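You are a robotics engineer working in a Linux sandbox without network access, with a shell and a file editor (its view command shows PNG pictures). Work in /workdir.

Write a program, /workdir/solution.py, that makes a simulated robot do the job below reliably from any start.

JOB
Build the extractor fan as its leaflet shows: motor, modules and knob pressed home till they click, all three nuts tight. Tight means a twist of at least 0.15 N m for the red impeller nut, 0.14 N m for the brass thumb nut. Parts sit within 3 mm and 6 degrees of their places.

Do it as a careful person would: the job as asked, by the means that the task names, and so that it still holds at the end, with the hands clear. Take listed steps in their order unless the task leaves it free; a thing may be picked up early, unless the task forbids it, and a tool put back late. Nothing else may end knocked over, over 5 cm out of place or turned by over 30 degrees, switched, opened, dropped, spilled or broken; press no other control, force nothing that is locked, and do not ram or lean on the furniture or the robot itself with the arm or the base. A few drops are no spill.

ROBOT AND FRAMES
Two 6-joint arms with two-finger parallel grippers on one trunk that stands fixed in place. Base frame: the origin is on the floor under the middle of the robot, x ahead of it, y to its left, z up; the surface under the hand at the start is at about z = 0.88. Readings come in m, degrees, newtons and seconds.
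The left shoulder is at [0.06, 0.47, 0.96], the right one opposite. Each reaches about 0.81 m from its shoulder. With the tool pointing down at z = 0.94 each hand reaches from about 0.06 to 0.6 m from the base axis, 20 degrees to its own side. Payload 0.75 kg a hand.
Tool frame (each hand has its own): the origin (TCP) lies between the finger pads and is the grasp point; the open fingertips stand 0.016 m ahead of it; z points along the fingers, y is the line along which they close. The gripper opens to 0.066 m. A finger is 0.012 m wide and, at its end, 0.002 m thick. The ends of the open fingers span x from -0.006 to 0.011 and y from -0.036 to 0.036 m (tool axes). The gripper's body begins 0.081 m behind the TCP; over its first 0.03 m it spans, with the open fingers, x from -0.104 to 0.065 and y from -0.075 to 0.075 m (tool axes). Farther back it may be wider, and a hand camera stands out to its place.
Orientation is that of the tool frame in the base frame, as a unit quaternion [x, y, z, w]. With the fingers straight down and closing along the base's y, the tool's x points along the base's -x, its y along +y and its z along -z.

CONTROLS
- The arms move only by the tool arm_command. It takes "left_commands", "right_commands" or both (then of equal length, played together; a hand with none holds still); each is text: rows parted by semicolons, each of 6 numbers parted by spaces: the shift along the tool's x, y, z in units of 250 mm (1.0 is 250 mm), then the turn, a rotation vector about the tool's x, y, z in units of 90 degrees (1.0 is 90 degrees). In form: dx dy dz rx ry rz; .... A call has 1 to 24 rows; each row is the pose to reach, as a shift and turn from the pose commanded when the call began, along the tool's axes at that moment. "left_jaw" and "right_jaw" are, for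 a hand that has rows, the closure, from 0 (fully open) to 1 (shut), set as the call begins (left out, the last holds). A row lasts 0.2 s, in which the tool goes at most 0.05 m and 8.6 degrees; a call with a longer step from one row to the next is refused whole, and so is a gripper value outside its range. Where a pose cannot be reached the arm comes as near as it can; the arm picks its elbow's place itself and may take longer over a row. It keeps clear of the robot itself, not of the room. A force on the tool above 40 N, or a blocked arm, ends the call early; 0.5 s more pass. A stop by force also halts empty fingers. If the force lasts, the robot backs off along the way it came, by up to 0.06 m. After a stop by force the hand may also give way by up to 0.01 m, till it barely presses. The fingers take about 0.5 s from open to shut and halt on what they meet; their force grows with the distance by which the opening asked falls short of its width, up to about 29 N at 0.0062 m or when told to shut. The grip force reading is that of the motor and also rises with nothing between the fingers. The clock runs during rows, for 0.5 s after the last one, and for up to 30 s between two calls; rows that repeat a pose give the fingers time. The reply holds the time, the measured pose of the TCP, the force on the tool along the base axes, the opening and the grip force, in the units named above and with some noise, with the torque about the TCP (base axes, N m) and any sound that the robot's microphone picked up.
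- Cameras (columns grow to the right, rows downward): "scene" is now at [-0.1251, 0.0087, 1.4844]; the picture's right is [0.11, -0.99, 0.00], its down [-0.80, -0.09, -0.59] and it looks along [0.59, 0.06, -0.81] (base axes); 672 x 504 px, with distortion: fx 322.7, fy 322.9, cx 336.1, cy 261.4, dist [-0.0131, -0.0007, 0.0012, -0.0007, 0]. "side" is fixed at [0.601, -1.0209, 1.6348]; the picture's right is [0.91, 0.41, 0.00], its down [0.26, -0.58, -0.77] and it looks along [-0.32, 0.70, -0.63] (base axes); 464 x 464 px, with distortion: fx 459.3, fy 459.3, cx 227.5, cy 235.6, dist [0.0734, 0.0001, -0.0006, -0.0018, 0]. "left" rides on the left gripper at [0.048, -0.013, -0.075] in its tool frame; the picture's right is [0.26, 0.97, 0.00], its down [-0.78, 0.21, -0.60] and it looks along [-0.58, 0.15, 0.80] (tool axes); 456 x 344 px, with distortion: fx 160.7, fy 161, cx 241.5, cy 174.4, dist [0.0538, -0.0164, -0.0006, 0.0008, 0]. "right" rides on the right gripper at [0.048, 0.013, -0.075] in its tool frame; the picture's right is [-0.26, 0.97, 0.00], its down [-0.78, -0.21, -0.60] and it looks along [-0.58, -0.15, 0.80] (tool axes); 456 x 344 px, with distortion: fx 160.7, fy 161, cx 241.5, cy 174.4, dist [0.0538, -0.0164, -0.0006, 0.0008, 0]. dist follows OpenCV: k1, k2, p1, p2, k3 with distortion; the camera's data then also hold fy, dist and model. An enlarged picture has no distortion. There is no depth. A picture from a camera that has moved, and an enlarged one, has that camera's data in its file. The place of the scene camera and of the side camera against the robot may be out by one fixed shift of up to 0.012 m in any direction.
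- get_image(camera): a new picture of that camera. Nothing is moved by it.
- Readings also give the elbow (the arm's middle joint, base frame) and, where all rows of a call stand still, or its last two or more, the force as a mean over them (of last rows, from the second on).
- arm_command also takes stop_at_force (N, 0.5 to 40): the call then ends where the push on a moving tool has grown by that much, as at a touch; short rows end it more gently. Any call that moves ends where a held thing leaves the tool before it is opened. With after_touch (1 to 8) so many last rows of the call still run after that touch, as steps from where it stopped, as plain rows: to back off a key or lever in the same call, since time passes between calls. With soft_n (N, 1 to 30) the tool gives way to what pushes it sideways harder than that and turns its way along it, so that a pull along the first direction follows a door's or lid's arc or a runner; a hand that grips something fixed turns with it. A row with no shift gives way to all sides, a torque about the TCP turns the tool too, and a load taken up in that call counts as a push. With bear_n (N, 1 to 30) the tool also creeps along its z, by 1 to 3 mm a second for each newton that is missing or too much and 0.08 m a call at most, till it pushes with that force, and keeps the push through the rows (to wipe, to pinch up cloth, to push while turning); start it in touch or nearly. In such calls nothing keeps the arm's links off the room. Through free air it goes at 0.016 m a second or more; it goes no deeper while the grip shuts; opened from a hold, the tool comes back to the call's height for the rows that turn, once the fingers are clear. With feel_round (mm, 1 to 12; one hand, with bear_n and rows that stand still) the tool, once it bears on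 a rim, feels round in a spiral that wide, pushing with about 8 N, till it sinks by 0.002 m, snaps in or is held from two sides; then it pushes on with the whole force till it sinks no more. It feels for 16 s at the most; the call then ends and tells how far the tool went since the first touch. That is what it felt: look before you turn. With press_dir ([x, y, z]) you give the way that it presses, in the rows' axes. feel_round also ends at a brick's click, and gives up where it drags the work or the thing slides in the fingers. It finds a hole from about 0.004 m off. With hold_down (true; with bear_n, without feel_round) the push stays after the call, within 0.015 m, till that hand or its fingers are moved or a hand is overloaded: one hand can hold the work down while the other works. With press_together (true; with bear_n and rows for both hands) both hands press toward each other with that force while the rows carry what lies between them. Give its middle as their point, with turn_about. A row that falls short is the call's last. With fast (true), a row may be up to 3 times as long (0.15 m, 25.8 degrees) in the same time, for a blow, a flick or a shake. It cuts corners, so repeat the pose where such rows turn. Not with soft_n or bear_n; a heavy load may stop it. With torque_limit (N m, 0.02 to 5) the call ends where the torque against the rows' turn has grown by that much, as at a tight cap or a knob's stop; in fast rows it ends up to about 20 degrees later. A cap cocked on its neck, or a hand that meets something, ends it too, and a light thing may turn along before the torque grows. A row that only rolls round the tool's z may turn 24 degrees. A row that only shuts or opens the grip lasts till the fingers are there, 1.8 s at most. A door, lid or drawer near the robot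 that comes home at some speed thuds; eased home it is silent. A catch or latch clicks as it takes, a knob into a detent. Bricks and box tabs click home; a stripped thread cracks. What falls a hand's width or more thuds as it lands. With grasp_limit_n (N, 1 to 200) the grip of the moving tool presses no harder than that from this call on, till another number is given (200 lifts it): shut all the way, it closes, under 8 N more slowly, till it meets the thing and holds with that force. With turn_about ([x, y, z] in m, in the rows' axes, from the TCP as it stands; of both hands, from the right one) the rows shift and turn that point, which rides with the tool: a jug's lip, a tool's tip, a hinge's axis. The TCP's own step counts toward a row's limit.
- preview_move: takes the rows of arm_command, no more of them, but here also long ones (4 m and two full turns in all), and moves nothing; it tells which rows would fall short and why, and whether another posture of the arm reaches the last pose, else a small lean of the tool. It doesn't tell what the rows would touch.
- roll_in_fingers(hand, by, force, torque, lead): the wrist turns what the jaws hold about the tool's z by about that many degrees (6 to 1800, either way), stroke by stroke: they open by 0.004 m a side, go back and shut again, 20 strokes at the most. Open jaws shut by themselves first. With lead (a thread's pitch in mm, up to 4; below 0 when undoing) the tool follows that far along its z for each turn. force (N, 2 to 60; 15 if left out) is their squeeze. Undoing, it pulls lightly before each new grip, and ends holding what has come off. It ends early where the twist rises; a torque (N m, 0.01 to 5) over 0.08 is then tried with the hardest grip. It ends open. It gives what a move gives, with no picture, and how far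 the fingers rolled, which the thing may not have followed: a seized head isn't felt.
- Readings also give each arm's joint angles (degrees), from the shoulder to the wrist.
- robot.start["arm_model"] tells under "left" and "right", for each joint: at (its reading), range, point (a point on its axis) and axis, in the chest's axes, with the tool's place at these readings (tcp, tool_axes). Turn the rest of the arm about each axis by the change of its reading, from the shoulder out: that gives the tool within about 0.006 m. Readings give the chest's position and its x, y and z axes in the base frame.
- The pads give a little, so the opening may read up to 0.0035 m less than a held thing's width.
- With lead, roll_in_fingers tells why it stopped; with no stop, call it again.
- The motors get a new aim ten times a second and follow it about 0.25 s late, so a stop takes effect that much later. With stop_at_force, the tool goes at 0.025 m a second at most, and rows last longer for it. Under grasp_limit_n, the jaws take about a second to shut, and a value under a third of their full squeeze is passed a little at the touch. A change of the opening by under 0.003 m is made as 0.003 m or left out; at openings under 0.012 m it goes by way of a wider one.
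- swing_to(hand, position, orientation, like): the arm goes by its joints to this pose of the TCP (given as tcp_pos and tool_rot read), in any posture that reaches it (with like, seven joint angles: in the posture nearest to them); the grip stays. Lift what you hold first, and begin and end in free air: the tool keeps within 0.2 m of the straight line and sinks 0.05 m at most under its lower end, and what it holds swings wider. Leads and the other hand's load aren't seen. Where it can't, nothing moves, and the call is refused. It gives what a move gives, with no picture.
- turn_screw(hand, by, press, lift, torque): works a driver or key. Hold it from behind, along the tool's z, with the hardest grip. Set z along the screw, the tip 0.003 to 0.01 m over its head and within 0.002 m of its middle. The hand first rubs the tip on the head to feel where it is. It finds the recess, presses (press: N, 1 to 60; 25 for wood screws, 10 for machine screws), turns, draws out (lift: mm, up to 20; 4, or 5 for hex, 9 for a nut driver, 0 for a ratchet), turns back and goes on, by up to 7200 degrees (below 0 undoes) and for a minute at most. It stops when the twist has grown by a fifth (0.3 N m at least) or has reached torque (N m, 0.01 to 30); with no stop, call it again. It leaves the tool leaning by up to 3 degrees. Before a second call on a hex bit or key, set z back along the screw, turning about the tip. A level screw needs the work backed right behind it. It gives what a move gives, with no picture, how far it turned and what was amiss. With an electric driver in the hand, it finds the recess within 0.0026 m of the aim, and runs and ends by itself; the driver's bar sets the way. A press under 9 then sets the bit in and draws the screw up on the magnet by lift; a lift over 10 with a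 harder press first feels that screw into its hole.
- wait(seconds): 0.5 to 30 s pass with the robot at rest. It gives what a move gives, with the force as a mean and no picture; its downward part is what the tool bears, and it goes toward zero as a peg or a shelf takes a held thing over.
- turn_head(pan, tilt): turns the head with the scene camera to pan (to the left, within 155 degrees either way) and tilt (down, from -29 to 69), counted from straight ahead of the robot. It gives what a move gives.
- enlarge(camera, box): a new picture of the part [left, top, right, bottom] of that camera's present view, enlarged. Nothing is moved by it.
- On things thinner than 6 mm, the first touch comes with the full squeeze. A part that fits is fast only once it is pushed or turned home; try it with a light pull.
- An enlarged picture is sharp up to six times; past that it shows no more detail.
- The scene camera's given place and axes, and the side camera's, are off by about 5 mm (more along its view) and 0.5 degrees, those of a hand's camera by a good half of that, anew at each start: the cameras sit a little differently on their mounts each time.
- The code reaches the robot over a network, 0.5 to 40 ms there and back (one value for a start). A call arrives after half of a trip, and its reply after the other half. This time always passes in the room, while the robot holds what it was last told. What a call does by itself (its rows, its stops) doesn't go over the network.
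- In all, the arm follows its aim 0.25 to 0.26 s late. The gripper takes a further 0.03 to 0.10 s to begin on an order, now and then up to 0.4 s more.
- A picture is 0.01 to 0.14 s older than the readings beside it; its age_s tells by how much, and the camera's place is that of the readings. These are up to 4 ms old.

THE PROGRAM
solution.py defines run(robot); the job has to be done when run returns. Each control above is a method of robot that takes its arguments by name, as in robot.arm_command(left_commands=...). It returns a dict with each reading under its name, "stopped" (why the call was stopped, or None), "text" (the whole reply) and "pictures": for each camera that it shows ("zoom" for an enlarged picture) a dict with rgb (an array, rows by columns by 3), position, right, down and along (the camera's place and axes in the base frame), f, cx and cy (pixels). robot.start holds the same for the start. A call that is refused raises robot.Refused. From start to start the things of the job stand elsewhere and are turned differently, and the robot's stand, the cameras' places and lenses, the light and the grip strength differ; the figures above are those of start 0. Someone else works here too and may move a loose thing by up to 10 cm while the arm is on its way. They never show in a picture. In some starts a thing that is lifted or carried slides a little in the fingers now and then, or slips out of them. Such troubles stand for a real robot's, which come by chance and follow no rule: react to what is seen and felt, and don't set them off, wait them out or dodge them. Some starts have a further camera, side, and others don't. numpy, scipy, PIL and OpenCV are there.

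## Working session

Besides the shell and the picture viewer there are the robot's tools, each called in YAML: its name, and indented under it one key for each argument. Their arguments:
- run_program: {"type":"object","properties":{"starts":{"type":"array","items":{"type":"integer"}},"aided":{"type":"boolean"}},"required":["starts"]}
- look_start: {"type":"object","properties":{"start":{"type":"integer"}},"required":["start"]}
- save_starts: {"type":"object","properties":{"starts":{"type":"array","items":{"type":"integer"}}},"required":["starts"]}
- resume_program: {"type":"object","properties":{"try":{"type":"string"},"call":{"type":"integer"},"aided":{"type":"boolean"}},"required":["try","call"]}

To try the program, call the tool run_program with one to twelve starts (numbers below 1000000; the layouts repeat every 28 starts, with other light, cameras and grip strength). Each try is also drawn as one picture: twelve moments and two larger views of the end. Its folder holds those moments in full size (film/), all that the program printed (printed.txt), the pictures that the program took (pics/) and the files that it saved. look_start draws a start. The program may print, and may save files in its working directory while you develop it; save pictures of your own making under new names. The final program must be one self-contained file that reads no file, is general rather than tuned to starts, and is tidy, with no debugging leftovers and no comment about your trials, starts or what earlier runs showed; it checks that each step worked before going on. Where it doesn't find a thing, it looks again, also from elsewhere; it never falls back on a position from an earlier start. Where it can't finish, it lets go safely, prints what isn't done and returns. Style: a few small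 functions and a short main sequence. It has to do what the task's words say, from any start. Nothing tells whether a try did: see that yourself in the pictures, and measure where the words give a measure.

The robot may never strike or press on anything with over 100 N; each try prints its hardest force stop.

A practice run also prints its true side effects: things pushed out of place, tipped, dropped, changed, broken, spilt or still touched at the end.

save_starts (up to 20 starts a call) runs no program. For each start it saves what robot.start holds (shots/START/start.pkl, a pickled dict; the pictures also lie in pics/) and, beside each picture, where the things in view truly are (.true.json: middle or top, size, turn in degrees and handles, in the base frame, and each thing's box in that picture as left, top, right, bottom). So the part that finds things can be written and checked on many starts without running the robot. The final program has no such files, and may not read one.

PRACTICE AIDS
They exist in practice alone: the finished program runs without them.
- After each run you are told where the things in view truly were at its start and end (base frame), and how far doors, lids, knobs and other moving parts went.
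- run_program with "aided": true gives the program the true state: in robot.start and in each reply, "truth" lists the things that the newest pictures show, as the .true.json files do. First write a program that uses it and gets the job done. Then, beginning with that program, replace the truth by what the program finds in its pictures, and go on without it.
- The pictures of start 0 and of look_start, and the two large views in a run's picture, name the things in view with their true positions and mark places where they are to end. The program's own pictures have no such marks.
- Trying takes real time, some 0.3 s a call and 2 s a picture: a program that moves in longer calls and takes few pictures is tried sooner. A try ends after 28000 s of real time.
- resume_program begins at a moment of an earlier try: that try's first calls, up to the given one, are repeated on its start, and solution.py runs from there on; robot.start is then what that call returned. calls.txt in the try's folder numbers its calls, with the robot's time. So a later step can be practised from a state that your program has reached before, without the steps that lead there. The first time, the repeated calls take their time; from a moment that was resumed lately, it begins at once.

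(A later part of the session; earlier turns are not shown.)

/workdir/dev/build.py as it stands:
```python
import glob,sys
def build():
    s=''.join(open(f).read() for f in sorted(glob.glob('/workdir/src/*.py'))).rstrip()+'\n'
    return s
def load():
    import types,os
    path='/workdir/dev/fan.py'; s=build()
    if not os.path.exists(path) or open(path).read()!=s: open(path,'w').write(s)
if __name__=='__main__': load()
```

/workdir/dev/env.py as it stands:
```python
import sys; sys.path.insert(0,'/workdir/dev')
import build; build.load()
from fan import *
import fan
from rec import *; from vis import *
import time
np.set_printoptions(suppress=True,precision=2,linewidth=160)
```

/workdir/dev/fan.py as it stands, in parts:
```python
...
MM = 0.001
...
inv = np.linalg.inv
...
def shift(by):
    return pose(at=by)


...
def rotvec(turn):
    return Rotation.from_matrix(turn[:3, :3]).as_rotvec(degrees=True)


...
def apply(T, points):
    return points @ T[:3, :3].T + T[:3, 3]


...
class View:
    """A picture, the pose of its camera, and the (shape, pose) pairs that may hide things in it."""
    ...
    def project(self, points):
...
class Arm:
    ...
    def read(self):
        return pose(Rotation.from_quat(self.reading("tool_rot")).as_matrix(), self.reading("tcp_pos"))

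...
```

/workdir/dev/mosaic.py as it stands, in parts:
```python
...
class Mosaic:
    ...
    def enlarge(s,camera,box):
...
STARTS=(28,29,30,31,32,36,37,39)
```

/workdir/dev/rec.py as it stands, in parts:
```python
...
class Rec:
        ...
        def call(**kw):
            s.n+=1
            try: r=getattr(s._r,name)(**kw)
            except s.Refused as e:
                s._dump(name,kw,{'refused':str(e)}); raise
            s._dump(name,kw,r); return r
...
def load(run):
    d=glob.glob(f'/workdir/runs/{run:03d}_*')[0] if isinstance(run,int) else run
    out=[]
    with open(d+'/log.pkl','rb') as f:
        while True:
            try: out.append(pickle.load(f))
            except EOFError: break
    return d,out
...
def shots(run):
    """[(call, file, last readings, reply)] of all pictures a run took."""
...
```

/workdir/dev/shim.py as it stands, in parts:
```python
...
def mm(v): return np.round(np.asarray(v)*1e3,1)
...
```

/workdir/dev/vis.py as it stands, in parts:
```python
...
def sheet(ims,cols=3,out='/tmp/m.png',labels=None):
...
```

run_program:
  starts: [0,5]
  aided: true

```text
start 0: the program ran to its end; ended at 496 s after 370 calls; force stops 0; side effects: none; picture: runs/023_start0/film.png
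truly, at the start (base frame, m): fan housing middle [0.332, 0.02, 0.934], turned -90.0 degrees; grey duct ring middle [0.377, -0.155, 0.913], turned -90.0 degrees; black impeller middle [0.384, -0.284, 0.903], turned -90.0 degrees; fan cover middle [0.388, 0.356, 0.922], turned -144.0 degrees; fan motor middle [0.27, -0.125, 0.92], turned -90.0 degrees; red impeller nut middle [0.227, -0.271, 0.897], turned 6.0 degrees; blue timer module middle [0.387, 0.155, 0.931], turned -90.0 degrees; green humidity module middle [0.223, 0.236, 0.898], turned 152.0 degrees; yellow capacitor middle [0.425, 0.004, 0.899], turned 10.0 degrees; brass thumb nut middle [0.268, -0.197, 0.895], turned -107.0 degrees; brass thumb nut middle [0.224, -0.036, 0.895], turned 62.0 degrees; blue timer knob middle [0.303, -0.245, 0.896], turned -35.0 degrees; fan parts board middle [0.332, 0.01, 0.884], turned -90.0 degrees; tooth mug middle [0.494, 0.165, 0.928], turned 0.0 degrees; toothbrush middle [0.471, -0.035, 0.888], turned -92.0 degrees; toothbrush middle [0.504, -0.025, 0.888], turned -88.0 degrees
truly, at the end (base frame, m): fan housing middle [0.334, -0.046, 0.934], turned -90.0 degrees; grey duct ring middle [0.335, -0.019, 0.917], turned -30.0 degrees; black impeller middle [0.334, -0.02, 0.931], turned -9.0 degrees; fan cover middle [0.389, 0.357, 0.922], turned -144.0 degrees; fan motor middle [0.334, -0.019, 0.924], turned -115.0 degrees; red impeller nut middle [0.334, -0.019, 0.953], turned 1.0 degrees; blue timer module middle [0.387, 0.156, 0.931], turned -90.0 degrees; green humidity module middle [0.374, -0.093, 0.915], turned 90.0 degrees; yellow capacitor middle [0.428, 0.005, 0.899], turned 10.0 degrees; brass thumb nut middle [0.268, -0.196, 0.895], turned -107.0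 degrees; brass thumb nut middle [0.224, -0.035, 0.895], turned 62.0 degrees; blue timer knob middle [0.303, -0.244, 0.896], turned -35.0 degrees; fan parts board middle [0.332, 0.011, 0.884], turned -90.0 degrees; toothbrush middle [0.471, -0.035, 0.888], turned -92.0 degrees; toothbrush middle [0.504, -0.025, 0.888], turned -88.0 degrees; dental retainer middle [0.489, -0.2, 0.885], turned 0.0 degrees
truly, parts that move: ultraviolet steriliser start button slides from 0 (shut) to 3 (open) mm: -0 at the start, -0 to -0 on the way, -0 at the end; ultrasonic cleaner start button slides from 0 (shut) to 3 (open) mm: -0 at the start, -0 to -0 on the way, -0 at the end; counter top left drawer slides from 0 (shut) to 391 (open) mm: 0 at the start, 0 to 0 on the way, 0 at the end
#370 the humidity module does not click

start 5: the program ran to its end; ended at 503 s after 355 calls; force stops 0; side effects: xf capacitor is still touched; picture: runs/023_start5/film.png
truly, at the start (base frame, m): fan housing middle [0.332, 0.02, 0.934], turned -90.0 degrees; grey duct ring middle [0.377, -0.155, 0.913], turned -90.0 degrees; black impeller middle [0.384, -0.284, 0.903], turned -90.0 degrees; fan cover middle [0.342, 0.351, 0.922], turned 31.0 degrees; fan motor middle [0.255, -0.277, 0.911], turned -84.0 degrees; red impeller nut middle [0.269, -0.118, 0.897], turned -54.0 degrees; blue timer module middle [0.387, 0.155, 0.931], turned -90.0 degrees; green humidity module middle [0.464, 0.106, 0.894], turned -65.0 degrees; yellow capacitor middle [0.243, -0.006, 0.899], turned 99.0 degrees; brass thumb nut middle [0.229, -0.211, 0.895], turned -125.0 degrees; brass thumb nut middle [0.457, -0.246, 0.886], turned -9.0 degrees; blue timer knob middle [0.226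, -0.337, 0.896], turned 170.0 degrees; fan parts board middle [0.332, 0.01, 0.884], turned -90.0 degrees; toothbrush middle [0.471, -0.035, 0.888], turned -92.0 degrees; toothbrush middle [0.504, -0.025, 0.888], turned -88.0 degrees; tooth mug middle [0.494, 0.165, 0.928], turned 0.0 degrees
truly, at the end (base frame, m): fan housing middle [0.339, 0.015, 0.94], turned -90.0 degrees; grey duct ring middle [0.339, 0.04, 0.921], turned -28.0 degrees; black impeller middle [0.338, 0.041, 0.935], turned -2.0 degrees; fan cover middle [0.342, 0.351, 0.922], turned 31.0 degrees; fan motor middle [0.339, 0.041, 0.928], turned 163.0 degrees; red impeller nut middle [0.339, 0.043, 0.957], turned -115.0 degrees; blue timer module middle [0.387, 0.155, 0.931], turned -90.0 degrees; green humidity module middle [0.378, -0.034, 0.923], turned -90.0 degrees; yellow capacitor middle [0.296, -0.045, 0.924], turned -168.0 degrees; brass thumb nut middle [0.229, -0.211, 0.895], turned -125.0 degrees; brass thumb nut middle [0.457, -0.246, 0.886], turned -9.0 degrees; blue timer knob middle [0.226, -0.337, 0.896], turned 170.0 degrees; fan parts board middle [0.332, 0.01, 0.884], turned -90.0 degrees; toothbrush middle [0.471, -0.035, 0.888], turned -92.0 degrees; toothbrush middle [0.504, -0.025, 0.888], turned -88.0 degrees; dental retainer middle [0.489, -0.2, 0.885], turned 0.0 degrees
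truly, parts that move: ultraviolet steriliser start button slides from 0 (shut) to 3 (open) mm: -0 at the start, -0 to -0 on the way, -0 at the end; ultrasonic cleaner start button slides from 0 (shut) to 3 (open) mm: -0 at the start, -0 to -0 on the way, -0 at the end; counter top left drawer slides from 0 (shut) to 391 (open) mm: 0 at the start, 0 to 0 on the way, 0 at the end; electric toothbrush button slides from 0 (shut) to 3 (open) mm: -0 at the start, -0 to -0 on the way, -0 at the end
#355 the housing is not where it was
```

```bash
cd /workdir && sed -n '/DONE red/,$p' runs/023_start0/log.txt | cut -c1-170; echo; sed -n '/DONE red/,$p' runs/023_start5/log.txt | cut -c1-170; grep -h 'tighten' runs/023*/log.txt
```

```text
DONE red nut red n[331 -25 953] y0 t0 housi[331 -51 934] y-92 t0
#253 335 plan humidity module: left lean -46 h 23 q [-76.  16. 111.  27.  88.  33.] stop [248.   94.  888.8]
#256 348 look_at l humidity module 0.72 n=171 at [221.4 236.9 898. ] up [-0.46 -0.89  0.04]
   settle [-0.6 -3.2 -2.4] in 1
#258 350 look_at l humidity module 0.68 n=137 at [221.7 237.3 897.6] up [-0.46 -0.89  0.04]
   settle [ 0.2 -1.1  1.6] in 3
#262 355 take_hold gap 26.9
#265 357 look_in_hand 0.75 n=118 gap 26.9 [-0.3  0.7 -0.1] mm [ 5.3  0.3 -0.8] deg
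#267 362 look_in_hand 0.72 n=119 gap 26.9 [-0.3  1.1 -0. ] mm [ 5.3  0.2 -0.7] deg
#273 368 look_at l humidity module 0.72 n=142 at [249.4  91.4 908.9] up [ 0.02 -0.    1.  ]
#273 368 plan humidity module: right lean -12 h 33 q [ 70.  45.  45.   5.  78. -20.] stop False
#276 375 look_at r humidity module 0.66 n=171 at [251.   91.4 911.3] up [-0.   -0.01  1.  ]
   settle [ 0.3 -0.1 -3.3] in 1
#278 378 look_at r humidity module 0.68 n=171 at [250.7  92.8 910.3] up [-0.01 -0.04  1.  ]
   settle [-0.8  0.8 -0. ] in 5
#284 387 take_hold gap 16.9
#287 389 look_in_hand 0.71 n=113 gap 16.9 [-2.1  0.6 -0.4] mm [ 0.2  1.7 -0.1] deg
#290 397 look_in_hand 0.69 n=115 gap 16.9 [-2.2  0.5 -0.5] mm [ 0.1  1.8 -0.1] deg
   housing right 0.62 n=534 [-0.5 -1.5 -0. ] mm [-0.1  0.  -0.2] deg
#291 397 place_seen 0.69 [-1.4  1.2 30. ] mm [-0.2  0.5  0. ] deg
   settle [-0.1 -0.3 -1.4] in 1
#293 399 look_in_hand 0.69 n=114 gap 16.9 [-2.2  0.5 -0.6] mm [ 0.2  1.8 -0.1] deg
   housing right 0.61 n=468 [-0.  -0.7 -0.2] mm [-0.   0.  -0.1] deg
#294 399 place_seen 0.69 [-0.2 -0.5 17.7] mm [-0.5  0.4  0. ] deg
   settle [-0.4  0.7  0.3] in 1
#298 403 look_in_hand 0.69 n=113 gap 16.9 [-2.1  0.5 -0.7] mm [ 0.1  1.8 -0.1] deg
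   housing right 0.62 n=445 [ 0.1 -0.4  0. ] mm [-0.   0.  -0.1] deg
#299 403 place_seen 0.69 [ 0.6 -0.3 13.9] mm [ 0.2 -0.2 -0. ] deg
   settle [-0.   0.3 -1.7] in 1
#301 404 look_in_hand 0.69 n=114 gap 16.9 [-2.1  0.5 -0.6] mm [ 0.1  1.8 -0.1] deg
   housing right 0.61 n=459 [-0.3 -0.3 -0.1] mm [-0.  0. -0.] deg
#302 404 place_seen 0.69 [ 0.   0.4 17.5] mm [ 0.2 -0.2  0.1] deg
   settle [0.4 0.3 1.8] in 1
#306 409 look_in_hand 0.69 n=113 gap 16.9 [-2.1  0.5 -0.7] mm [ 0.1  1.8 -0.1] deg
   housing right 0.62 n=453 [-0.  -0.   0.1] mm [-0.  0. -0.] deg
#307 409 place_seen 0.69 [ 0.3 -0.8 15.4] mm [-0.2 -0.1  0.2] deg
   settle [-0.8  0.3  1.6] in 1
#309 411 look_in_hand 0.69 n=113 gap 16.9 [-2.1  0.5 -0.7] mm [ 0.1  1.8 -0.1] deg
   housing right 0.62 n=488 [-0.2 -0.1  0.2] mm [-0.1  0.  -0. ] deg
#310 411 place_seen 0.69 [-0.4 -0.7 20.6] mm [0.  0.3 0. ] deg
   settle [ 0.2 -0.2  0.9] in 1
#313 419 press 3 (18, 2) at [ 367.1 -100.7  942.9] F [ 6.  9. 11.] clicks 1
#315 421 look_in_hand 0.69 n=115 gap 16.9 [-2.4  0.4  0.5] mm [ 0.   2.4 -0.1] deg
   housing right 0.63 n=500 [-0.  -0.1  0.2] mm [-0.  0.  0.] deg
#316 421 place_seen 0.69 [-1.3  0.3 22.9] mm [ 0.3  1.3 -0.1] deg
   settle [ 0.3 -1.   2.2] in 1
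#318 423 look_in_hand 0.71 n=115 gap 16.9 [-1.9  0.3 -0.5] mm [-0.2  1.3 -0.1] deg
   housing right 0.63 n=496 [ 0.  -0.4  0. ] mm [-0.  0.  0.] deg
#319 423 place_seen 0.71 [ 1.3  0.7 20.4] mm [ 0.1 -0.9  0.2] deg
   settle [-0.3  0.7 -1.1] in 1
#322 431 press 3 (18, 2) at [ 366.1 -100.7  943.5] F [ 4.  6. 12.] clicks 1
#324 432 look_in_hand 0.69 n=115 gap 16.9 [-1.8  0.3 -0.5] mm [-0.3  1.2 -0. ] deg
   housing right 0.62 n=505 [-0.1 -0.1 -0. ] mm [-0.  0.  0.] deg
#325 432 place_seen 0.69 [-0.8  0.6 23.2] mm [ 0.4  0.7 -0.2] deg
   settle [ 0.8 -0.5  3.5] in 1
#327 433 look_in_hand 0.73 n=116 gap 16.9 [-1.8  0.3 -0.5] mm [-0.3  1.2 -0. ] deg
   housing right 0.63 n=504 [-0.1 -0.  -0. ] mm [-0.  0.  0.] deg
#328 433 place_seen 0.73 [ 0.3  1.2 22.5] mm [ 0.5  0.3 -0. ] deg
   settle [ 0.2 -0.1  0.1] in 1
#331 441 press 3 (18, 3) at [ 367.3 -100.4  943. ] F [11. 15. 15.] clicks 1
#333 442 look_in_hand 0.69 n=117 gap 16.9 [-1.6  0.2 -0.6] mm [-0.5  0.9 -0. ] deg
   housing right 0.62 n=495 [-0.1  0.2 -0.1] mm [-0.  0. -0.] deg
#334 442 place_seen 0.69 [-1.3  0.4 23.5] mm [ 0.1  0.3 -0.2] deg
   settle [0.1 1.5 1.8] in 1
#336 444 look_in_hand 0.70 n=118 gap 16.9 [-1.6  0.2 -0.5] mm [-0.5  0.8 -0. ] deg
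   housing right 0.61 n=473 [-0.1 -0.1 -0. ] mm [-0.  0.  0.] deg
#337 444 place_seen 0.70 [-1.9  0.2 20.8] mm [ 0.1  0.5 -0.3] deg
   settle [-0.5 -0.5  0.7] in 5
#344 458 press 3 (18, 4) at [ 367.1 -100.9  936. ] F [8. 9. 7.] clicks 1
#344 458 enter h -1.1
#345 460 press 25 () at [ 367.2 -101.   935.4] F [ 3.  7. 30.] clicks 1
   housing right 0.61 n=536 [-3.1  1.5  0. ] mm [-0.   0.   0.9] deg
   settle [-0.2  1.2  0.8] in 1
#353 472 press 25 (12,) at [369.1 -99.1 951.9] F [ 2.  6. 31.] clicks 1
   housing right 0.64 n=609 [-0.5  0.5 -0.1] mm [0.  0.  0.1] deg
   settle [ 0.3 -0.2  0.8] in 3
#361 483 press 30 (12,) at [ 371.4 -100.7  951.4] F [ 1.  5. 36.] clicks 1
   housing right 0.63 n=616 [-1.3  1.  -0.1] mm [0.1 0.1 0.2] deg
   settle [-0.  -0.1 -1.3] in 3
#369 494 press 30 (12,) at [ 371.6 -100.4  951. ] F [ 1.  3. 36.] clicks 1
#370 496 TROUBLE insert the humidity module does not click 0.70

DONE red nut red n[336  45 953] y-116 t0 housi[336  18 934] y-91 t0
#253 367 plan humidity module: left lean 46 h 33 q [-56.  38.  69.  36.  74. -90.] stop [311.  178.  888.8]
#255 374 look_at l humidity module 0.69 n=141 at [461.6 106.6 894.2] up [-0.89 -0.42  0.19]
   settle [-0.7 -0.3 -0.5] in 1
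#257 376 look_at l humidity module 0.64 n=149 at [462.1 106.7 893.4] up [-0.89 -0.42  0.19]
   settle [-0.1 -0.9  1.9] in 5
#263 384 take_hold gap 26.6
#266 386 look_in_hand 0.70 n=84 gap 26.6 [ 0.2 -1.5 -0.4] mm [ 0.2  0.2 -0.1] deg
#269 395 look_in_hand 0.76 n=84 gap 26.6 [ 0.1 -1.6 -0.4] mm [0.2 0.3 0. ] deg
#275 401 look_at l humidity module 0.69 n=171 at [312.5 176.9 912.5] up [-0.01 -0.    1.  ]
#275 401 plan humidity module: left lean -12 h 33 q [ -53.   15.   95.    8.   79. -144.] stop False
#278 411 look_at l humidity module 0.75 n=167 at [314.5 178.  910.4] up [ 0.   -0.01  1.  ]
   settle [ 0.1 -0.3 -1.2] in 1
#280 413 look_at l humidity module 0.72 n=171 at [314.  178.5 909.8] up [0.   0.01 1.  ]
   settle [ 0.9 -0.7 -0.1] in 1
#282 416 take_hold gap 16.6
#285 418 look_in_hand 0.76 n=106 gap 16.6 [0.6 0.  0.9] mm [ 0.2 -0.1  0.4] deg
#288 426 look_in_hand 0.72 n=112 gap 16.6 [-0.1 -0.  -5.4] mm [-0.   0.8  0.5] deg
   housing left 0.63 n=617 [0.6 0.1 0.1] mm [-0.  -0.  -0.1] deg
#289 426 place_seen 0.72 [-3.2  1.6 33. ] mm [0.4 0.1 0.4] deg
   settle [ 1.   0.6 -3.9] in 1
#291 428 look_in_hand 0.70 n=113 gap 16.6 [-0.   0.  -5.5] mm [0.  0.8 0.6] deg
   housing left 0.63 n=571 [ 0.2 -0.1 -0.1] mm [-0.   0.  -0.1] deg
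#292 428 place_seen 0.70 [-1.   1.2 15.3] mm [0.1 0.4 0.3] deg
   settle [ 0.3 -0.3 -2.7] in 1
#296 433 look_in_hand 0.69 n=113 gap 16.6 [-0.1  0.  -5.5] mm [0.  0.9 0.7] deg
   housing left 0.64 n=574 [ 0.4  0.3 -0.2] mm [ 0.   0.  -0.1] deg
#297 433 place_seen 0.69 [ 0.6 -0.3 15.6] mm [ 0.1 -0.1  0.1] deg
   settle [-1.5 -1.  -0.8] in 1
#299 434 look_in_hand 0.68 n=114 gap 16.6 [-0.1  0.  -5.5] mm [0.  0.9 0.7] deg
   housing left 0.63 n=557 [ 0.2  0.  -0.2] mm [-0.1 -0.   0. ] deg
#300 434 place_seen 0.68 [ 1.  -1.8 18.2] mm [-0.3 -0.1 -0.2] deg
   settle [ 0.2 -0.   0.3] in 3
#306 443 look_in_hand 0.68 n=113 gap 16.6 [-0.1 -0.  -5.5] mm [-0.   0.9  0.7] deg
   housing left 0.63 n=571 [ 0.3  0.1 -0.2] mm [-0.   0.   0.1] deg
#307 443 place_seen 0.68 [-0.4  0.2 15.9] mm [ 0.  -0.  -0.2] deg
   settle [ 0.6 -0.1 -1.2] in 1
#309 444 look_in_hand 0.70 n=112 gap 16.6 [-0.1 -0.  -5.5] mm [-0.1  0.9  0.7] deg
   housing left 0.63 n=575 [-0.2  0.1  0. ] mm [-0.  0. -0.] deg
#310 444 place_seen 0.70 [ 0.2  0.6 17.7] mm [ 0.   0.  -0.3] deg
   settle [-0.8  0.5 -0.9] in 3
#314 450 enter h 4.7
#315   > ['heard: snap']
#315 452 press 25 () at [374.  -30.  942.1] F [ 7. -6. 30.] clicks 2
#318 456 insert h 0.1 clicks 2
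DONE humidity module humid[377 -32 915] y-91 t0 housi[339  16 934] y-91 t0
#318 456 plan capacitor: right lean 34 h 33 q [ 90.  28.  97. -64.  65. 117.] stop False
#321 468 look_at r capacitor 0.85 n=89 at [239.4  -4.4 898.1] up [-0.99 -0.15  0.  ]
   settle [-0.6  1.3 -3. ] in 1
#323 470 look_at r capacitor 0.84 n=89 at [239.5  -4.3 897.8] up [-0.99 -0.15  0.  ]
   settle [-0.4  1.  -0.7] in 1
#325 473 take_hold gap 18.1
#328 475 look_in_hand 0.78 n=33 gap 18.1 [ 1.5  0.1 -0.6] mm [-0.3  0.2  0. ] deg
#331 482 look_in_hand 0.85 n=32 gap 18.1 [2.  0.5 7.1] mm [-1.2  0.5 -0. ] deg
   housing right 0.62 n=586 [ 2.3  1.3 -0.2] mm [ 0.  -0.   0.1] deg
#332 482 place_seen 0.85 [-3.6 -3.3 36.8] mm [-0.   1.2  0. ] deg
   settle [-0.1  1.1  0.1] in 1
#334 484 look_in_hand 0.83 n=32 gap 18.1 [2.1 0.6 7.3] mm [-1.2  0.5 -0. ] deg
   housing right 0.67 n=518 [ 0.4  0.2 -0.1] mm [ 0. -0. -0.] deg
#335 484 place_seen 0.83 [-1.2 -0.1 19.1] mm [ 0. -0.  0.] deg
   settle [-0.1  0.2  2.2] in 5
#341   > ['heard: snap']
#343 494 look_in_hand 0.78 n=32 gap 18.1 [2.  0.5 7.2] mm [-1.2  0.4 -0. ] deg
   housing right 0.63 n=465 [1.8 0.1 1.4] mm [ 0.1 -0.   0.2] deg
#344 494 place_seen 0.78 [-0.8 -1.3 11.5] mm [-0.6 -0.3  0. ] deg
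   settle [-1.2  0.6 -6.6] in 1
#346 495 look_in_hand 0.80 n=32 gap 18.1 [2.1 0.5 7.3] mm [-1.2  0.4  0. ] deg
   housing right 0.61 n=472 [0.7 0.3 1.3] mm [ 0.1 -0.1  0.1] deg
#347 495 place_seen 0.80 [-0.7 -1.9 12.4] mm [-0.8 -0.5 -0. ] deg
   settle [-0.5 -0.6 -3.1] in 1
#351 502 look_in_hand 0.81 n=32 gap 18.1 [2.1 0.5 7.2] mm [-1.2  0.3 -0. ] deg
   housing right 0.56 n=471 [2.3 0.6 1.7] mm [ 0.2 -0.   0.9] deg
#352 502 place_seen 0.81 [-0.8 -2.3 13.8] mm [-0.4 -0.6 -0. ] deg
   settle [-1.   0.5 -2. ] in 1
#354 503 look_in_hand 0.79 n=32 gap 18.1 [2.2 0.5 7.3] mm [-1.2  0.3 -0. ] deg
   housing right False
#355 503 TROUBLE look_at_housing the housing is not where it was 0.79
#250 332 tighten True [0.2  0.27]
#250 363 tighten True [0.2  0.28]
```

View /workdir/runs/023_start5/film.png

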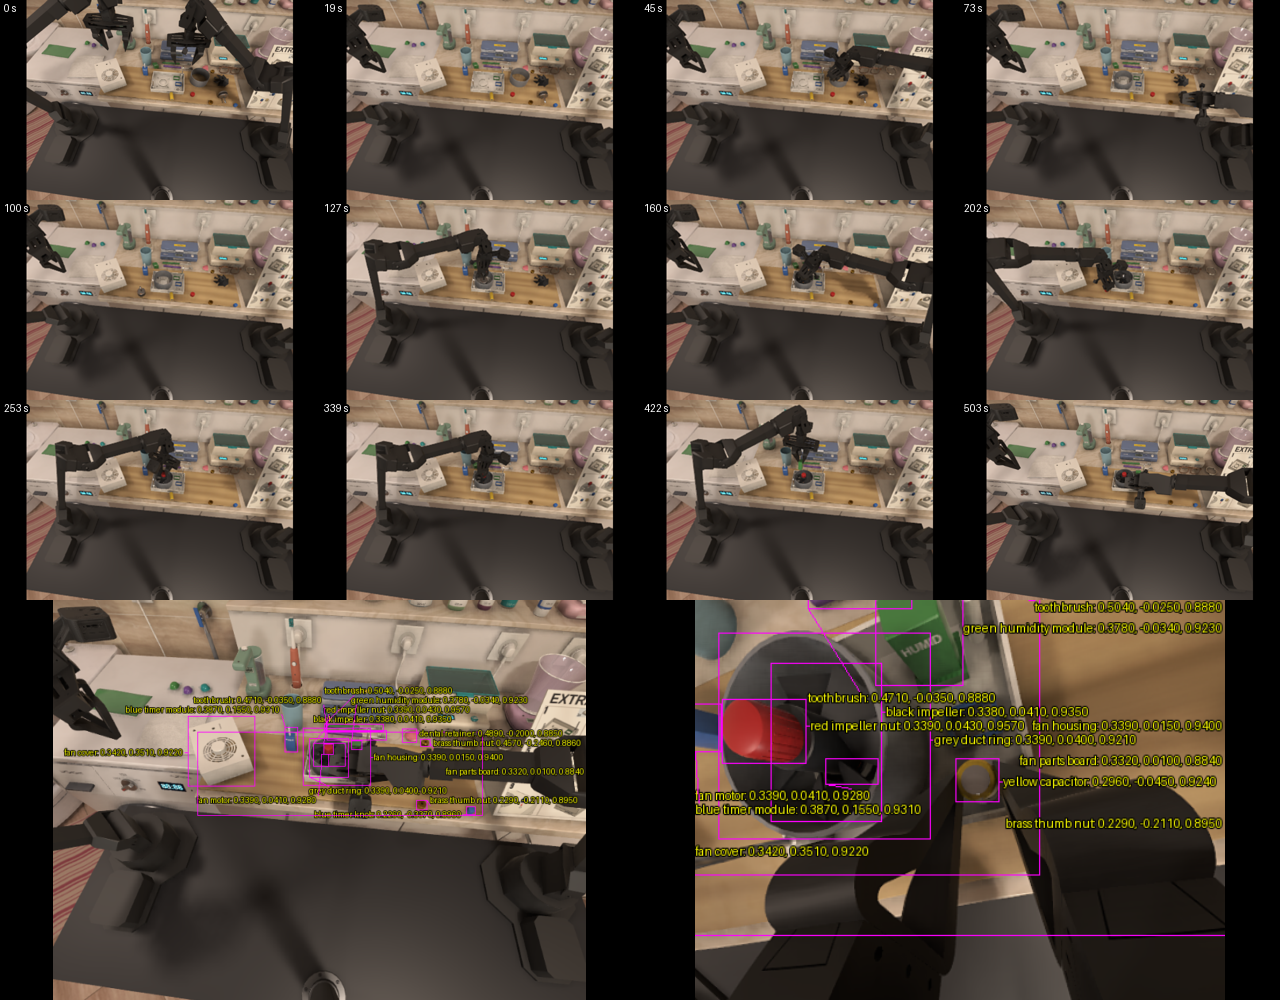

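```bash
cd /workdir && cat > dev/pics.py <<'E'
"pics.py RUN_START call.. : sheet of the pictures taken at these calls"
import sys;exec(open('/workdir/dev/env.py').read())
import rec
ims=[];lab=[]
for a in sys.argv[1:]:
    if '_' in a or len(a)==3 and a[0]=='0': d=glob.glob(f'/workdir/runs/{a}*')[0];sh={n:f for n,f,*_ in rec.shots(d)};continue
    im=cv2.imread(sh[int(a)])[...,::-1];k=400/im.shape[1];ims.append(cv2.resize(np.clip(im*1.3,0,255).astype(np.uint8),None,fx=k,fy=k,interpolation=cv2.INTER_AREA));lab.append(a)
sheet(ims,3,labels=lab)
E
python dev/pics.py 023_start5 323 328 331 257 288 278 023_start0 258 278 290; python - <<'E'
exec(open('/workdir/dev/env.py').read())
for r,ns in(('023_start0',(258,278,290,367,370)),('023_start5',(257,278,288,323,328,331,334,343))):
    d,log=load('/workdir/runs/'+r)
    for n,name,kw,q,t in log:
        if n in ns: print(n,[(t['name'][:6],t['centre'],t['yaw'],t['tilt']) for t in q.get('truth',[]) if t['name'][:5] in('green','yello')])
E
```

```text
258 [('green ', [0.223, 0.236, 0.898], 152.0, 90), ('yellow', [0.428, 0.005, 0.899], 10.0, 90)]
278 [('green ', [0.252, 0.092, 0.911], -87.0, 180), ('yellow', [0.428, 0.005, 0.899], 10.0, 90)]
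290 [('green ', [0.369, -0.098, 0.945], 88.0, 179), ('yellow', [0.428, 0.005, 0.899], 10.0, 90)]
367 [('green ', [0.373, -0.094, 0.915], 89.0, 180), ('yellow', [0.428, 0.005, 0.899], 10.0, 90)]
370 [('green ', [0.374, -0.093, 0.915], 90.0, 180), ('yellow', [0.428, 0.005, 0.899], 10.0, 90)]
257 [('green ', [0.465, 0.106, 0.894], -65.0, 80), ('yellow', [0.243, -0.006, 0.899], 99.0, 90)]
278 [('green ', [0.315, 0.176, 0.911], 89.0, 0), ('yellow', [0.243, -0.006, 0.899], 99.0, 90)]
288 [('green ', [0.376, -0.026, 0.947], -91.0, 1), ('yellow', [0.243, -0.006, 0.899], 99.0, 90)]
323 [('green ', [0.377, -0.032, 0.915], -91.0, 0), ('yellow', [0.243, -0.006, 0.899], 99.0, 90)]
328 [('green ', [0.377, -0.032, 0.915], -91.0, 0), ('yellow', [0.245, -0.005, 0.934], 101.0, 91)]
331 [('green ', [0.377, -0.032, 0.915], -91.0, 0), ('yellow', [0.292, -0.037, 0.942], -169.0, 1)]
334 [('green ', [0.377, -0.032, 0.915], -91.0, 0), ('yellow', [0.295, -0.039, 0.924], -169.0, 1)]
343 [('green ', [0.377, -0.033, 0.918], -91.0, 1), ('yellow', [0.294, -0.042, 0.918], -169.0, 2)]
```

View /tmp/m.png

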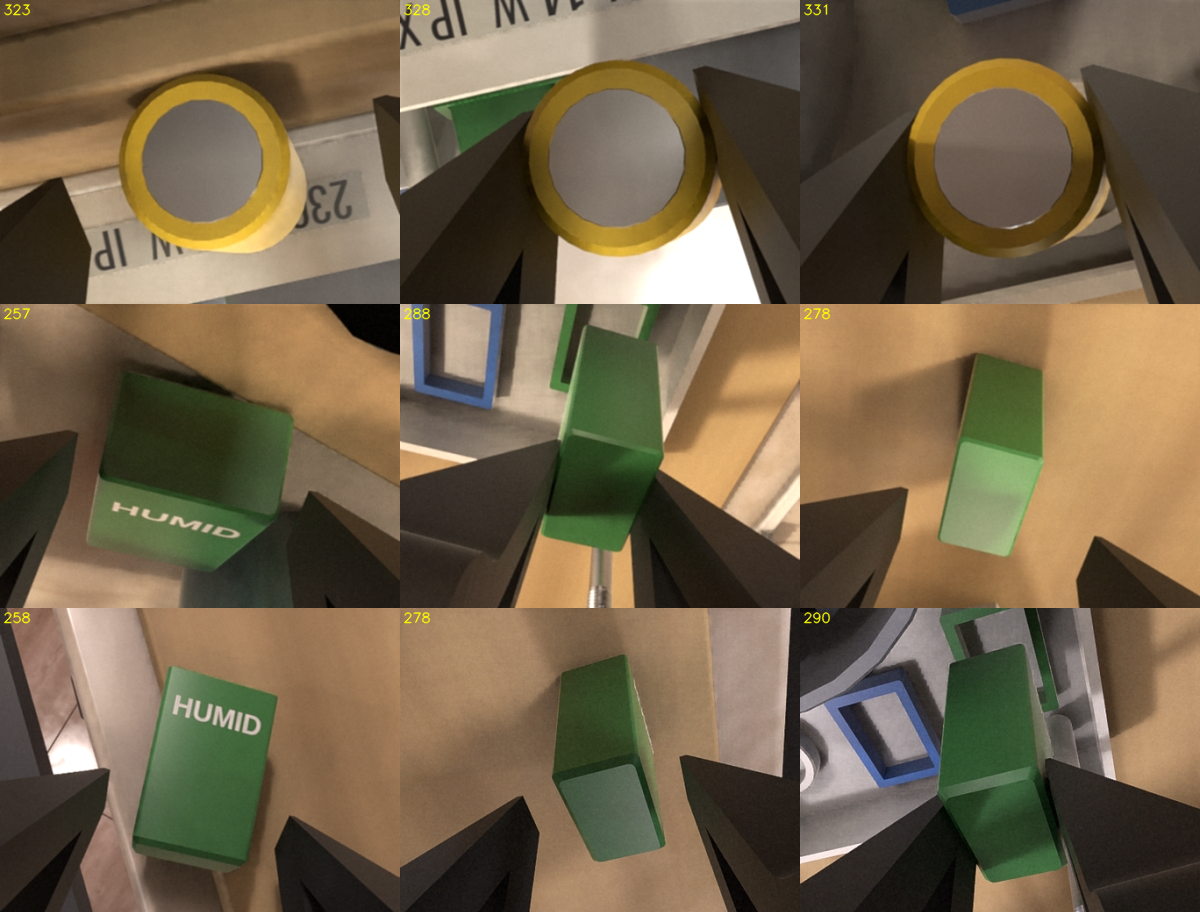

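```bash
cd /workdir && python - <<'E'
exec(open('/workdir/dev/env.py').read())
from shim import *
for r,a,b,side,z in(('023_start0',294,346,'right',33),('023_start5',292,316,'left',38.5)):
    d,log=load('/workdir/runs/'+r);rig=pickle.load(open(glob.glob(d+'/ck_*_fail.pkl')[0],'rb'));arm=rig.arms[side=='right']
    Ts={}
    for n,name,kw,q,t in log:
        if a<=n<=b and name=='arm_command': rig.reply=q;Ts[n]=(arm.T,kw,q)
    E=Ts[b-1][0];G=inv(E)@shift(apply(E,np.array([3.4,0,11])*MM)-z*MM*Z)
    for n,(T,kw,q) in Ts.items():
        D=T@G;print(n,len(kw[side+'_commands'].split(';')),kw.get('bear_n',''),mm((D-E@G)[:3,3]),rotvec(D).round(1),np.round(q[side+'_wrist_force']))
E
```

```text
295 5  [-2.7 -0.4 12.9] [-1.6  1.9 -0.1] [2. 1. 6.]
296 5  [-2.1 -0.9  8. ] [-1.4  1.4  0.1] [10. 14. 17.]
297 3  [-2.4 -1.7 15.7] [-1.8  1.4 -0.1] [ -8. -11.  -6.]
300 2  [-1.9 -0.9 19.1] [-1.7  1.4  0. ] [-2. -3. -2.]
303 4  [-1.6 -0.5 14.4] [-1.5  1.2  0.2] [2. 3. 6.]
304 7  [-2.1 -1.3  7.9] [-1.6  1.2  0.1] [-2. -2. 11.]
305 3  [-2.8 -1.3 17.3] [-1.7  1.7  0.1] [-10. -12.  -6.]
308 5  [-2.8 -0.5 22.5] [-1.2  1.5 -0. ] [ 4.  8. -5.]
311 7  [-1.7 -1.  13.8] [-1.4  1.4 -0. ] [2. 3. 6.]
312 7  [-1.2 -1.1  7.5] [-1.4  1.2  0.1] [ 7. 12. 18.]
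313 18 3 [-1.3 -1.2  7.6] [-2.   1.4 -0.3] [ 6.  9. 11.]
314 5  [-1.6  0.  23.7] [-0.8  1.1 -0. ] [ 2.  1. -7.]
317 5  [-1.4 -2.1 22.1] [-2.   1.1  0.1] [-12. -18.  -6.]
320 4  [-2.4 -0.3 11.5] [-1.3  1.3 -0.2] [16. 22.  2.]
321 9  [-2.8 -1.   7.8] [-0.9  1.2 -0.1] [10. 16. 10.]
322 18 3 [-1.5  0.3  8.1] [ 0.   0.5 -0.2] [ 4.  6. 12.]
323 3  [-1.2  0.1 24.8] [-0.2  0.7 -0.2] [-12. -15.  -5.]
326 2  [-0.6 -0.9 24.1] [-0.7  0.6 -0.1] [ -9. -12.  -2.]
329 4  [-1.6 -0.8 12.6] [-1.   1.2  0.1] [3. 3. 5.]
330 7  [-1.1 -0.5  7.6] [-1.   1.1  0.1] [ 6.  9. 18.]
331 18 3 [-0.9 -0.4  7.6] [-1.2  1.2 -0. ] [11. 15. 15.]
332 5  [-1.  1. 25.] [-0.3  0.8 -0.3] [ 1.  1. -7.]
335 4  [-1.3  1.7 22.3] [-0.1  0.9 -0.3] [11. 15.  4.]
338 6  [-2.3  0.7 13.4] [-0.6  1.2  0.2] [1. 3. 6.]
339 2  [-2.4 -1.7 15.7] [-1.   1.3 -0. ] [-0.  1. -8.]
340 4  [-1.9 -1.   8.2] [-0.7  1.1 -0. ] [12. 17.  3.]
341 2  [-2.2 -1.1 17.4] [-0.9  1.2 -0.1] [-0. -0. -8.]
342 4  [-2.1 -0.9 13.3] [-0.7  1.1  0.1] [11. 15.  3.]
343 15  [-1.8 -1.1  7.8] [-0.6  0.8 -0.4] [-4. -5. 10.]
344 18 3 [-1.1 -1.   0.6] [-1.4  1.2 -0.4] [8. 9. 7.]
345 8 25 [0. 0. 0.] [-0.  0.  0.] [ 3.  7. 30.]
346 5  [2.6 4.1 3.9] [ 1.5 -0.8 -0.2] [ 1.  0. -8.]
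293 5  [-1.8  3.8  8.2] [ 2.5  1.3 -0.1] [ 21. -29.   5.]
294 6  [-1.8  3.5  6.8] [ 2.2  1.2 -0.1] [ 13. -18.   6.]
295 3  [-2.1  3.  15.5] [2.1 1.1 0. ] [-10.  15.  -4.]
298 2  [-3.5  2.5 18. ] [ 2.1  1.6 -0.3] [-17.  23.  -7.]
301 5  [-2.8  2.7 11.7] [ 2.2  1.5 -0.3] [ 20. -29.   5.]
302 1  [-2.1  4.1 14.1] [ 2.3  1.3 -0.2] [ 1. -3. -7.]
303 7  [-1.5  3.3 11. ] [ 2.1  1.3 -0. ] [ 5. -7.  6.]
304 11  [-1.7  3.6  5.8] [1.7 0.9 0.1] [ 19. -26.   8.]
305 3  [-1.3  3.6 15.8] [ 2.2  1.2 -0.3] [-18.  25.  -8.]
308 2  [-0.8  3.2 17.7] [ 2.2  1.1 -0.4] [-6. 10. -2.]
311 5  [-0.1  3.2 12.1] [2.1 1.  0.2] [ 22. -29.   5.]
312 2  [-1.3  4.5 16. ] [2.3 1.1 0.2] [-9. 12. -3.]
313 3  [-2.5  4.1 10.1] [2.3 1.4 0.1] [ 5. -8.  7.]
314 5  [-1.6  3.4  4.6] [2.  1.2 0.2] [ 14. -18.  16.]
315 8 25 [0. 0. 0.] [-0. -0. -0.] [ 7. -6. 30.]
316 6  [ 1.8 -0.6  0.6] [-0.5 -0.6  0. ] [ 4. -6. -7.]
```

```bash
cd /workdir && for r in 0 5; do sed '/DONE red/q' runs/023_start$r/log.txt | grep -E 'plan|enter|press|insert|slide|heard|stopp|DONE|regrip|place_seen|orient' | awk '/place_seen/{n++;next}{if(n)printf("(%d looks) ",n);n=0;print}' | cut -c1-130; echo; done
```

```text
orient humidity module 0.70 [-0.47 -0.88  0.02]
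orient capacitor 0.65 [-0.17  0.99  0.01]
#26 30 plan duct ring: right lean -12 h 37 q [52. 14. 97. -2. 58.  8.] stop False
(2 looks) #43 52 enter h 7.9
#45 56 press 4 () at [282.7  36.3 940.3] F [-1. -0.  5.] clicks 0
#48 60 insert h 0.2 clicks 0
DONE duct ring duct [333  47 917] y-30 t0 housi[332  20 934] y-90 t0
#48 60 plan motor: right lean -12 h 15 q [ 57.   8. 110.   5.  51. -21.] stop False
(2 looks) #67 81 enter h 2.4
#68   > ['heard: snap']
#68 83 press 25 () at [332.8  50.  920.2] F [ 0.  1. 27.] clicks 1
#71 88 insert h -0.1 clicks 1
DONE motor motor[334  51 924] y-107 t0 housi[334  24 934] y-91 t0
#71 88 plan impeller: right lean -24 h 22 q [ 42.   4. 116. -28.  55.  87.] stop False
(6 looks) #109 132 press 3 (18, 2) at [336.2  51.4 987. ] F [ 6. 12. 16.] clicks 1
(2 looks) #120 147 press 3 (18, 2) at [335.   50.3 986.8] F [ 3.  6. 13.] clicks 1
(2 looks) #133   > ['heard: pop']
#133 163 press 3 (18, 3) at [332.4  48.3 962.8] F [2. 4. 7.] clicks 0
#133 163 enter h 14.5
#134   > ['heard: snap']
#135 167 press 4 () at [332.9  48.9 949.5] F [1. 3. 8.] clicks 1
#138 171 insert h 1.3 clicks 1
DONE impeller impel[336  52 931] y0 t0 housi[336  26 934] y-91 t0
#138 171 plan_slide red nut: right lean 0 [80.   0.6  0. ] mm [0. 0. 0.] deg
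#149 186 slide [-1.5 -2.3  0. ] mm [0.  0.  0.1] deg
#149 186 plan red nut: right lean 0 h 9 q [ 50. -11. 132.   0.  59.  -1.] stop False
(2 looks) #177 220 regrip h 7.6 sc 0.72 gap 22.8 clicks 1 red n[334 -27 960] y-105 t0 housi[333 -54 934] y-92 t0
#187 235 regrip h 6.6 sc 0.72 gap 22.8 clicks 1 red n[334 -27 959] y-45 t0 housi[333 -54 934] y-92 t0
#196 251 regrip h 5.6 sc 0.72 gap 22.8 clicks 1 red n[334 -26 958] y15 t0 housi[333 -53 934] y-92 t0
#205 265 regrip h 4.2 sc 0.74 gap 22.8 clicks 1 red n[334 -25 957] y75 t0 housi[333 -52 934] y-92 t0
#216 281 regrip h 3.4 sc 0.75 gap 22.8 clicks 1 red n[334 -26 956] y135 t0 housi[333 -52 934] y-92 t0
#218   > ['heard: pop']
#220   > ['heard: snap']
#226 296 regrip h 2.1 sc 0.76 gap 22.8 clicks 1 red n[333 -25 955] y-165 t0 housi[332 -52 934] y-92 t0
#235 309 regrip h 0.9 sc 0.73 gap 22.8 clicks 1 red n[332 -26 954] y-105 t0 housi[331 -52 935] y-92 t0
#238   > ['stopped in row 10 (right hand): the torque grew by the amount asked; the commanded pose is now the measured on']
#246 327 regrip h 0.4 sc 0.69 gap 22.8 clicks 1 red n[331 -25 953] y7 t0 housi[331 -51 934] y-92 t0
DONE red nut red n[331 -25 953] y0 t0 housi[331 -51 934] y-92 t0

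orient motor 0.67 [-0.99 -0.11 -0.  ]
orient humidity module 0.71 [-0.89 -0.43  0.17]
orient capacitor 0.79 [-0.99 -0.15  0.01]
#27 34 plan duct ring: right lean -12 h 37 q [52. 14. 97. -2. 58.  8.] stop False
(2 looks) #48 61 enter h 6.8
#50 64 press 4 () at [281.5  36.9 939.1] F [ -6. -12.  -0.] clicks 0
#53 68 insert h 0.5 clicks 0
DONE duct ring duct [332  46 917] y-30 t0 housi[332  20 934] y-90 t0
#53 68 plan motor: right lean -54 h 15 q [ 66. -18. 146. -48.  43. -86.] stop [248.  157.  888.6]
#71 96 plan motor: left lean 0 h 15 q [-59.   8. 109.  -0.  63.   1.] stop False
(2 looks) #89 120 enter h 2.3
#90   > ['heard: snap']
#90 122 press 25 () at [330.8  44.8 918.7] F [ 2. -3. 30.] clicks 1
#93 127 insert h 0.8 clicks 1
DONE motor motor[335  44 924] y168 t0 housi[335  17 934] y-90 t0
#93 127 plan impeller: right lean -24 h 22 q [ 42.   4. 116. -28.  55.  87.] stop False
(2 looks) #113 156 enter h 34.0
#115 162 press 4 () at [333.3  45.  949.7] F [ 3.  5. 14.] clicks 1
#118 166 insert h 1.4 clicks 1
DONE impeller impel[335  46 931] y0 t0 housi[336  19 934] y-90 t0
#118 166 plan red nut: left lean -24 h 9 q [-71.  42.  57.   1.  56.  -2.] stop [269. 136. 889.]
#140 197 plan red nut: left lean 0 h 9 q [-58.  13. 102.  -0.  64.   2.] stop False
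(2 looks) #169 235 regrip h 7.4 sc 0.67 gap 22.6 clicks 1 red n[337  45 960] y136 t0 housi[336  18 934] y-91 t0
#177 248 regrip h 6.1 sc 0.66 gap 22.6 clicks 1 red n[337  45 959] y-163 t0 housi[336  18 934] y-91 t0
#185 261 regrip h 5.1 sc 0.64 gap 22.6 clicks 1 red n[336  45 958] y-102 t0 housi[336  18 934] y-91 t0
#193 276 regrip h 3.9 sc 0.65 gap 22.6 clicks 1 red n[337  45 957] y-41 t0 housi[336  18 934] y-91 t0
#208 296 regrip h 2.7 sc 0.64 gap 22.6 clicks 1 red n[336  45 956] y19 t0 housi[336  18 934] y-91 t0
#216 309 regrip h 1.7 sc 0.64 gap 22.6 clicks 1 red n[337  45 955] y80 t0 housi[336  18 934] y-91 t0
#228 330 regrip h 0.9 sc 0.64 gap 22.9 clicks 1 red n[337  45 954] y140 t0 housi[336  18 934] y-91 t0
#231   > ['stopped in row 10 (left hand): the torque grew by the amount asked; the commanded pose is now the measured one']
#246 358 regrip h 0.1 sc 0.65 gap 22.9 clicks 1 red n[336  45 953] y-110 t0 housi[336  18 934] y-91 t0
DONE red nut red n[336  45 953] y-116 t0 housi[336  18 934] y-91 t0
```

```bash
cd /workdir
cat > /tmp/g.py <<'E'
exec(open('/workdir/dev/mosaic.py').read())
ims=[];lab=[]
for nm in ('green','yellow','blue timer m','blue timer k','fan motor'):
  for s in STARTS:
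    m=Mosaic(s);v=View(m.full)
    t=[t for t in m.truth if t['name'].startswith(nm)]
    if not t: ims.append(np.zeros((10,10,3),np.uint8));lab.append('-');continue
    t=t[0];u=v.project(np.array([t['centre']]))[0]
    p=m.enlarge('scene',[u[0]-56,u[1]-42,u[0]+56,u[1]+42])['pictures']['zoom'];r=100 if nm[:4] in('fan ','blue') and nm[-1]!='k' else 75
    ims.append(cv2.resize(np.clip(p['rgb'][253-r:253+r,336-r:336+r]*1.2,0,255).astype(np.uint8),(150,150)));lab.append('%d y%d t%d'%(s,t['yaw'],t['tilt']))
sheet(ims,8,labels=lab)
E
python /tmp/g.py
```

```text
(no output)
```

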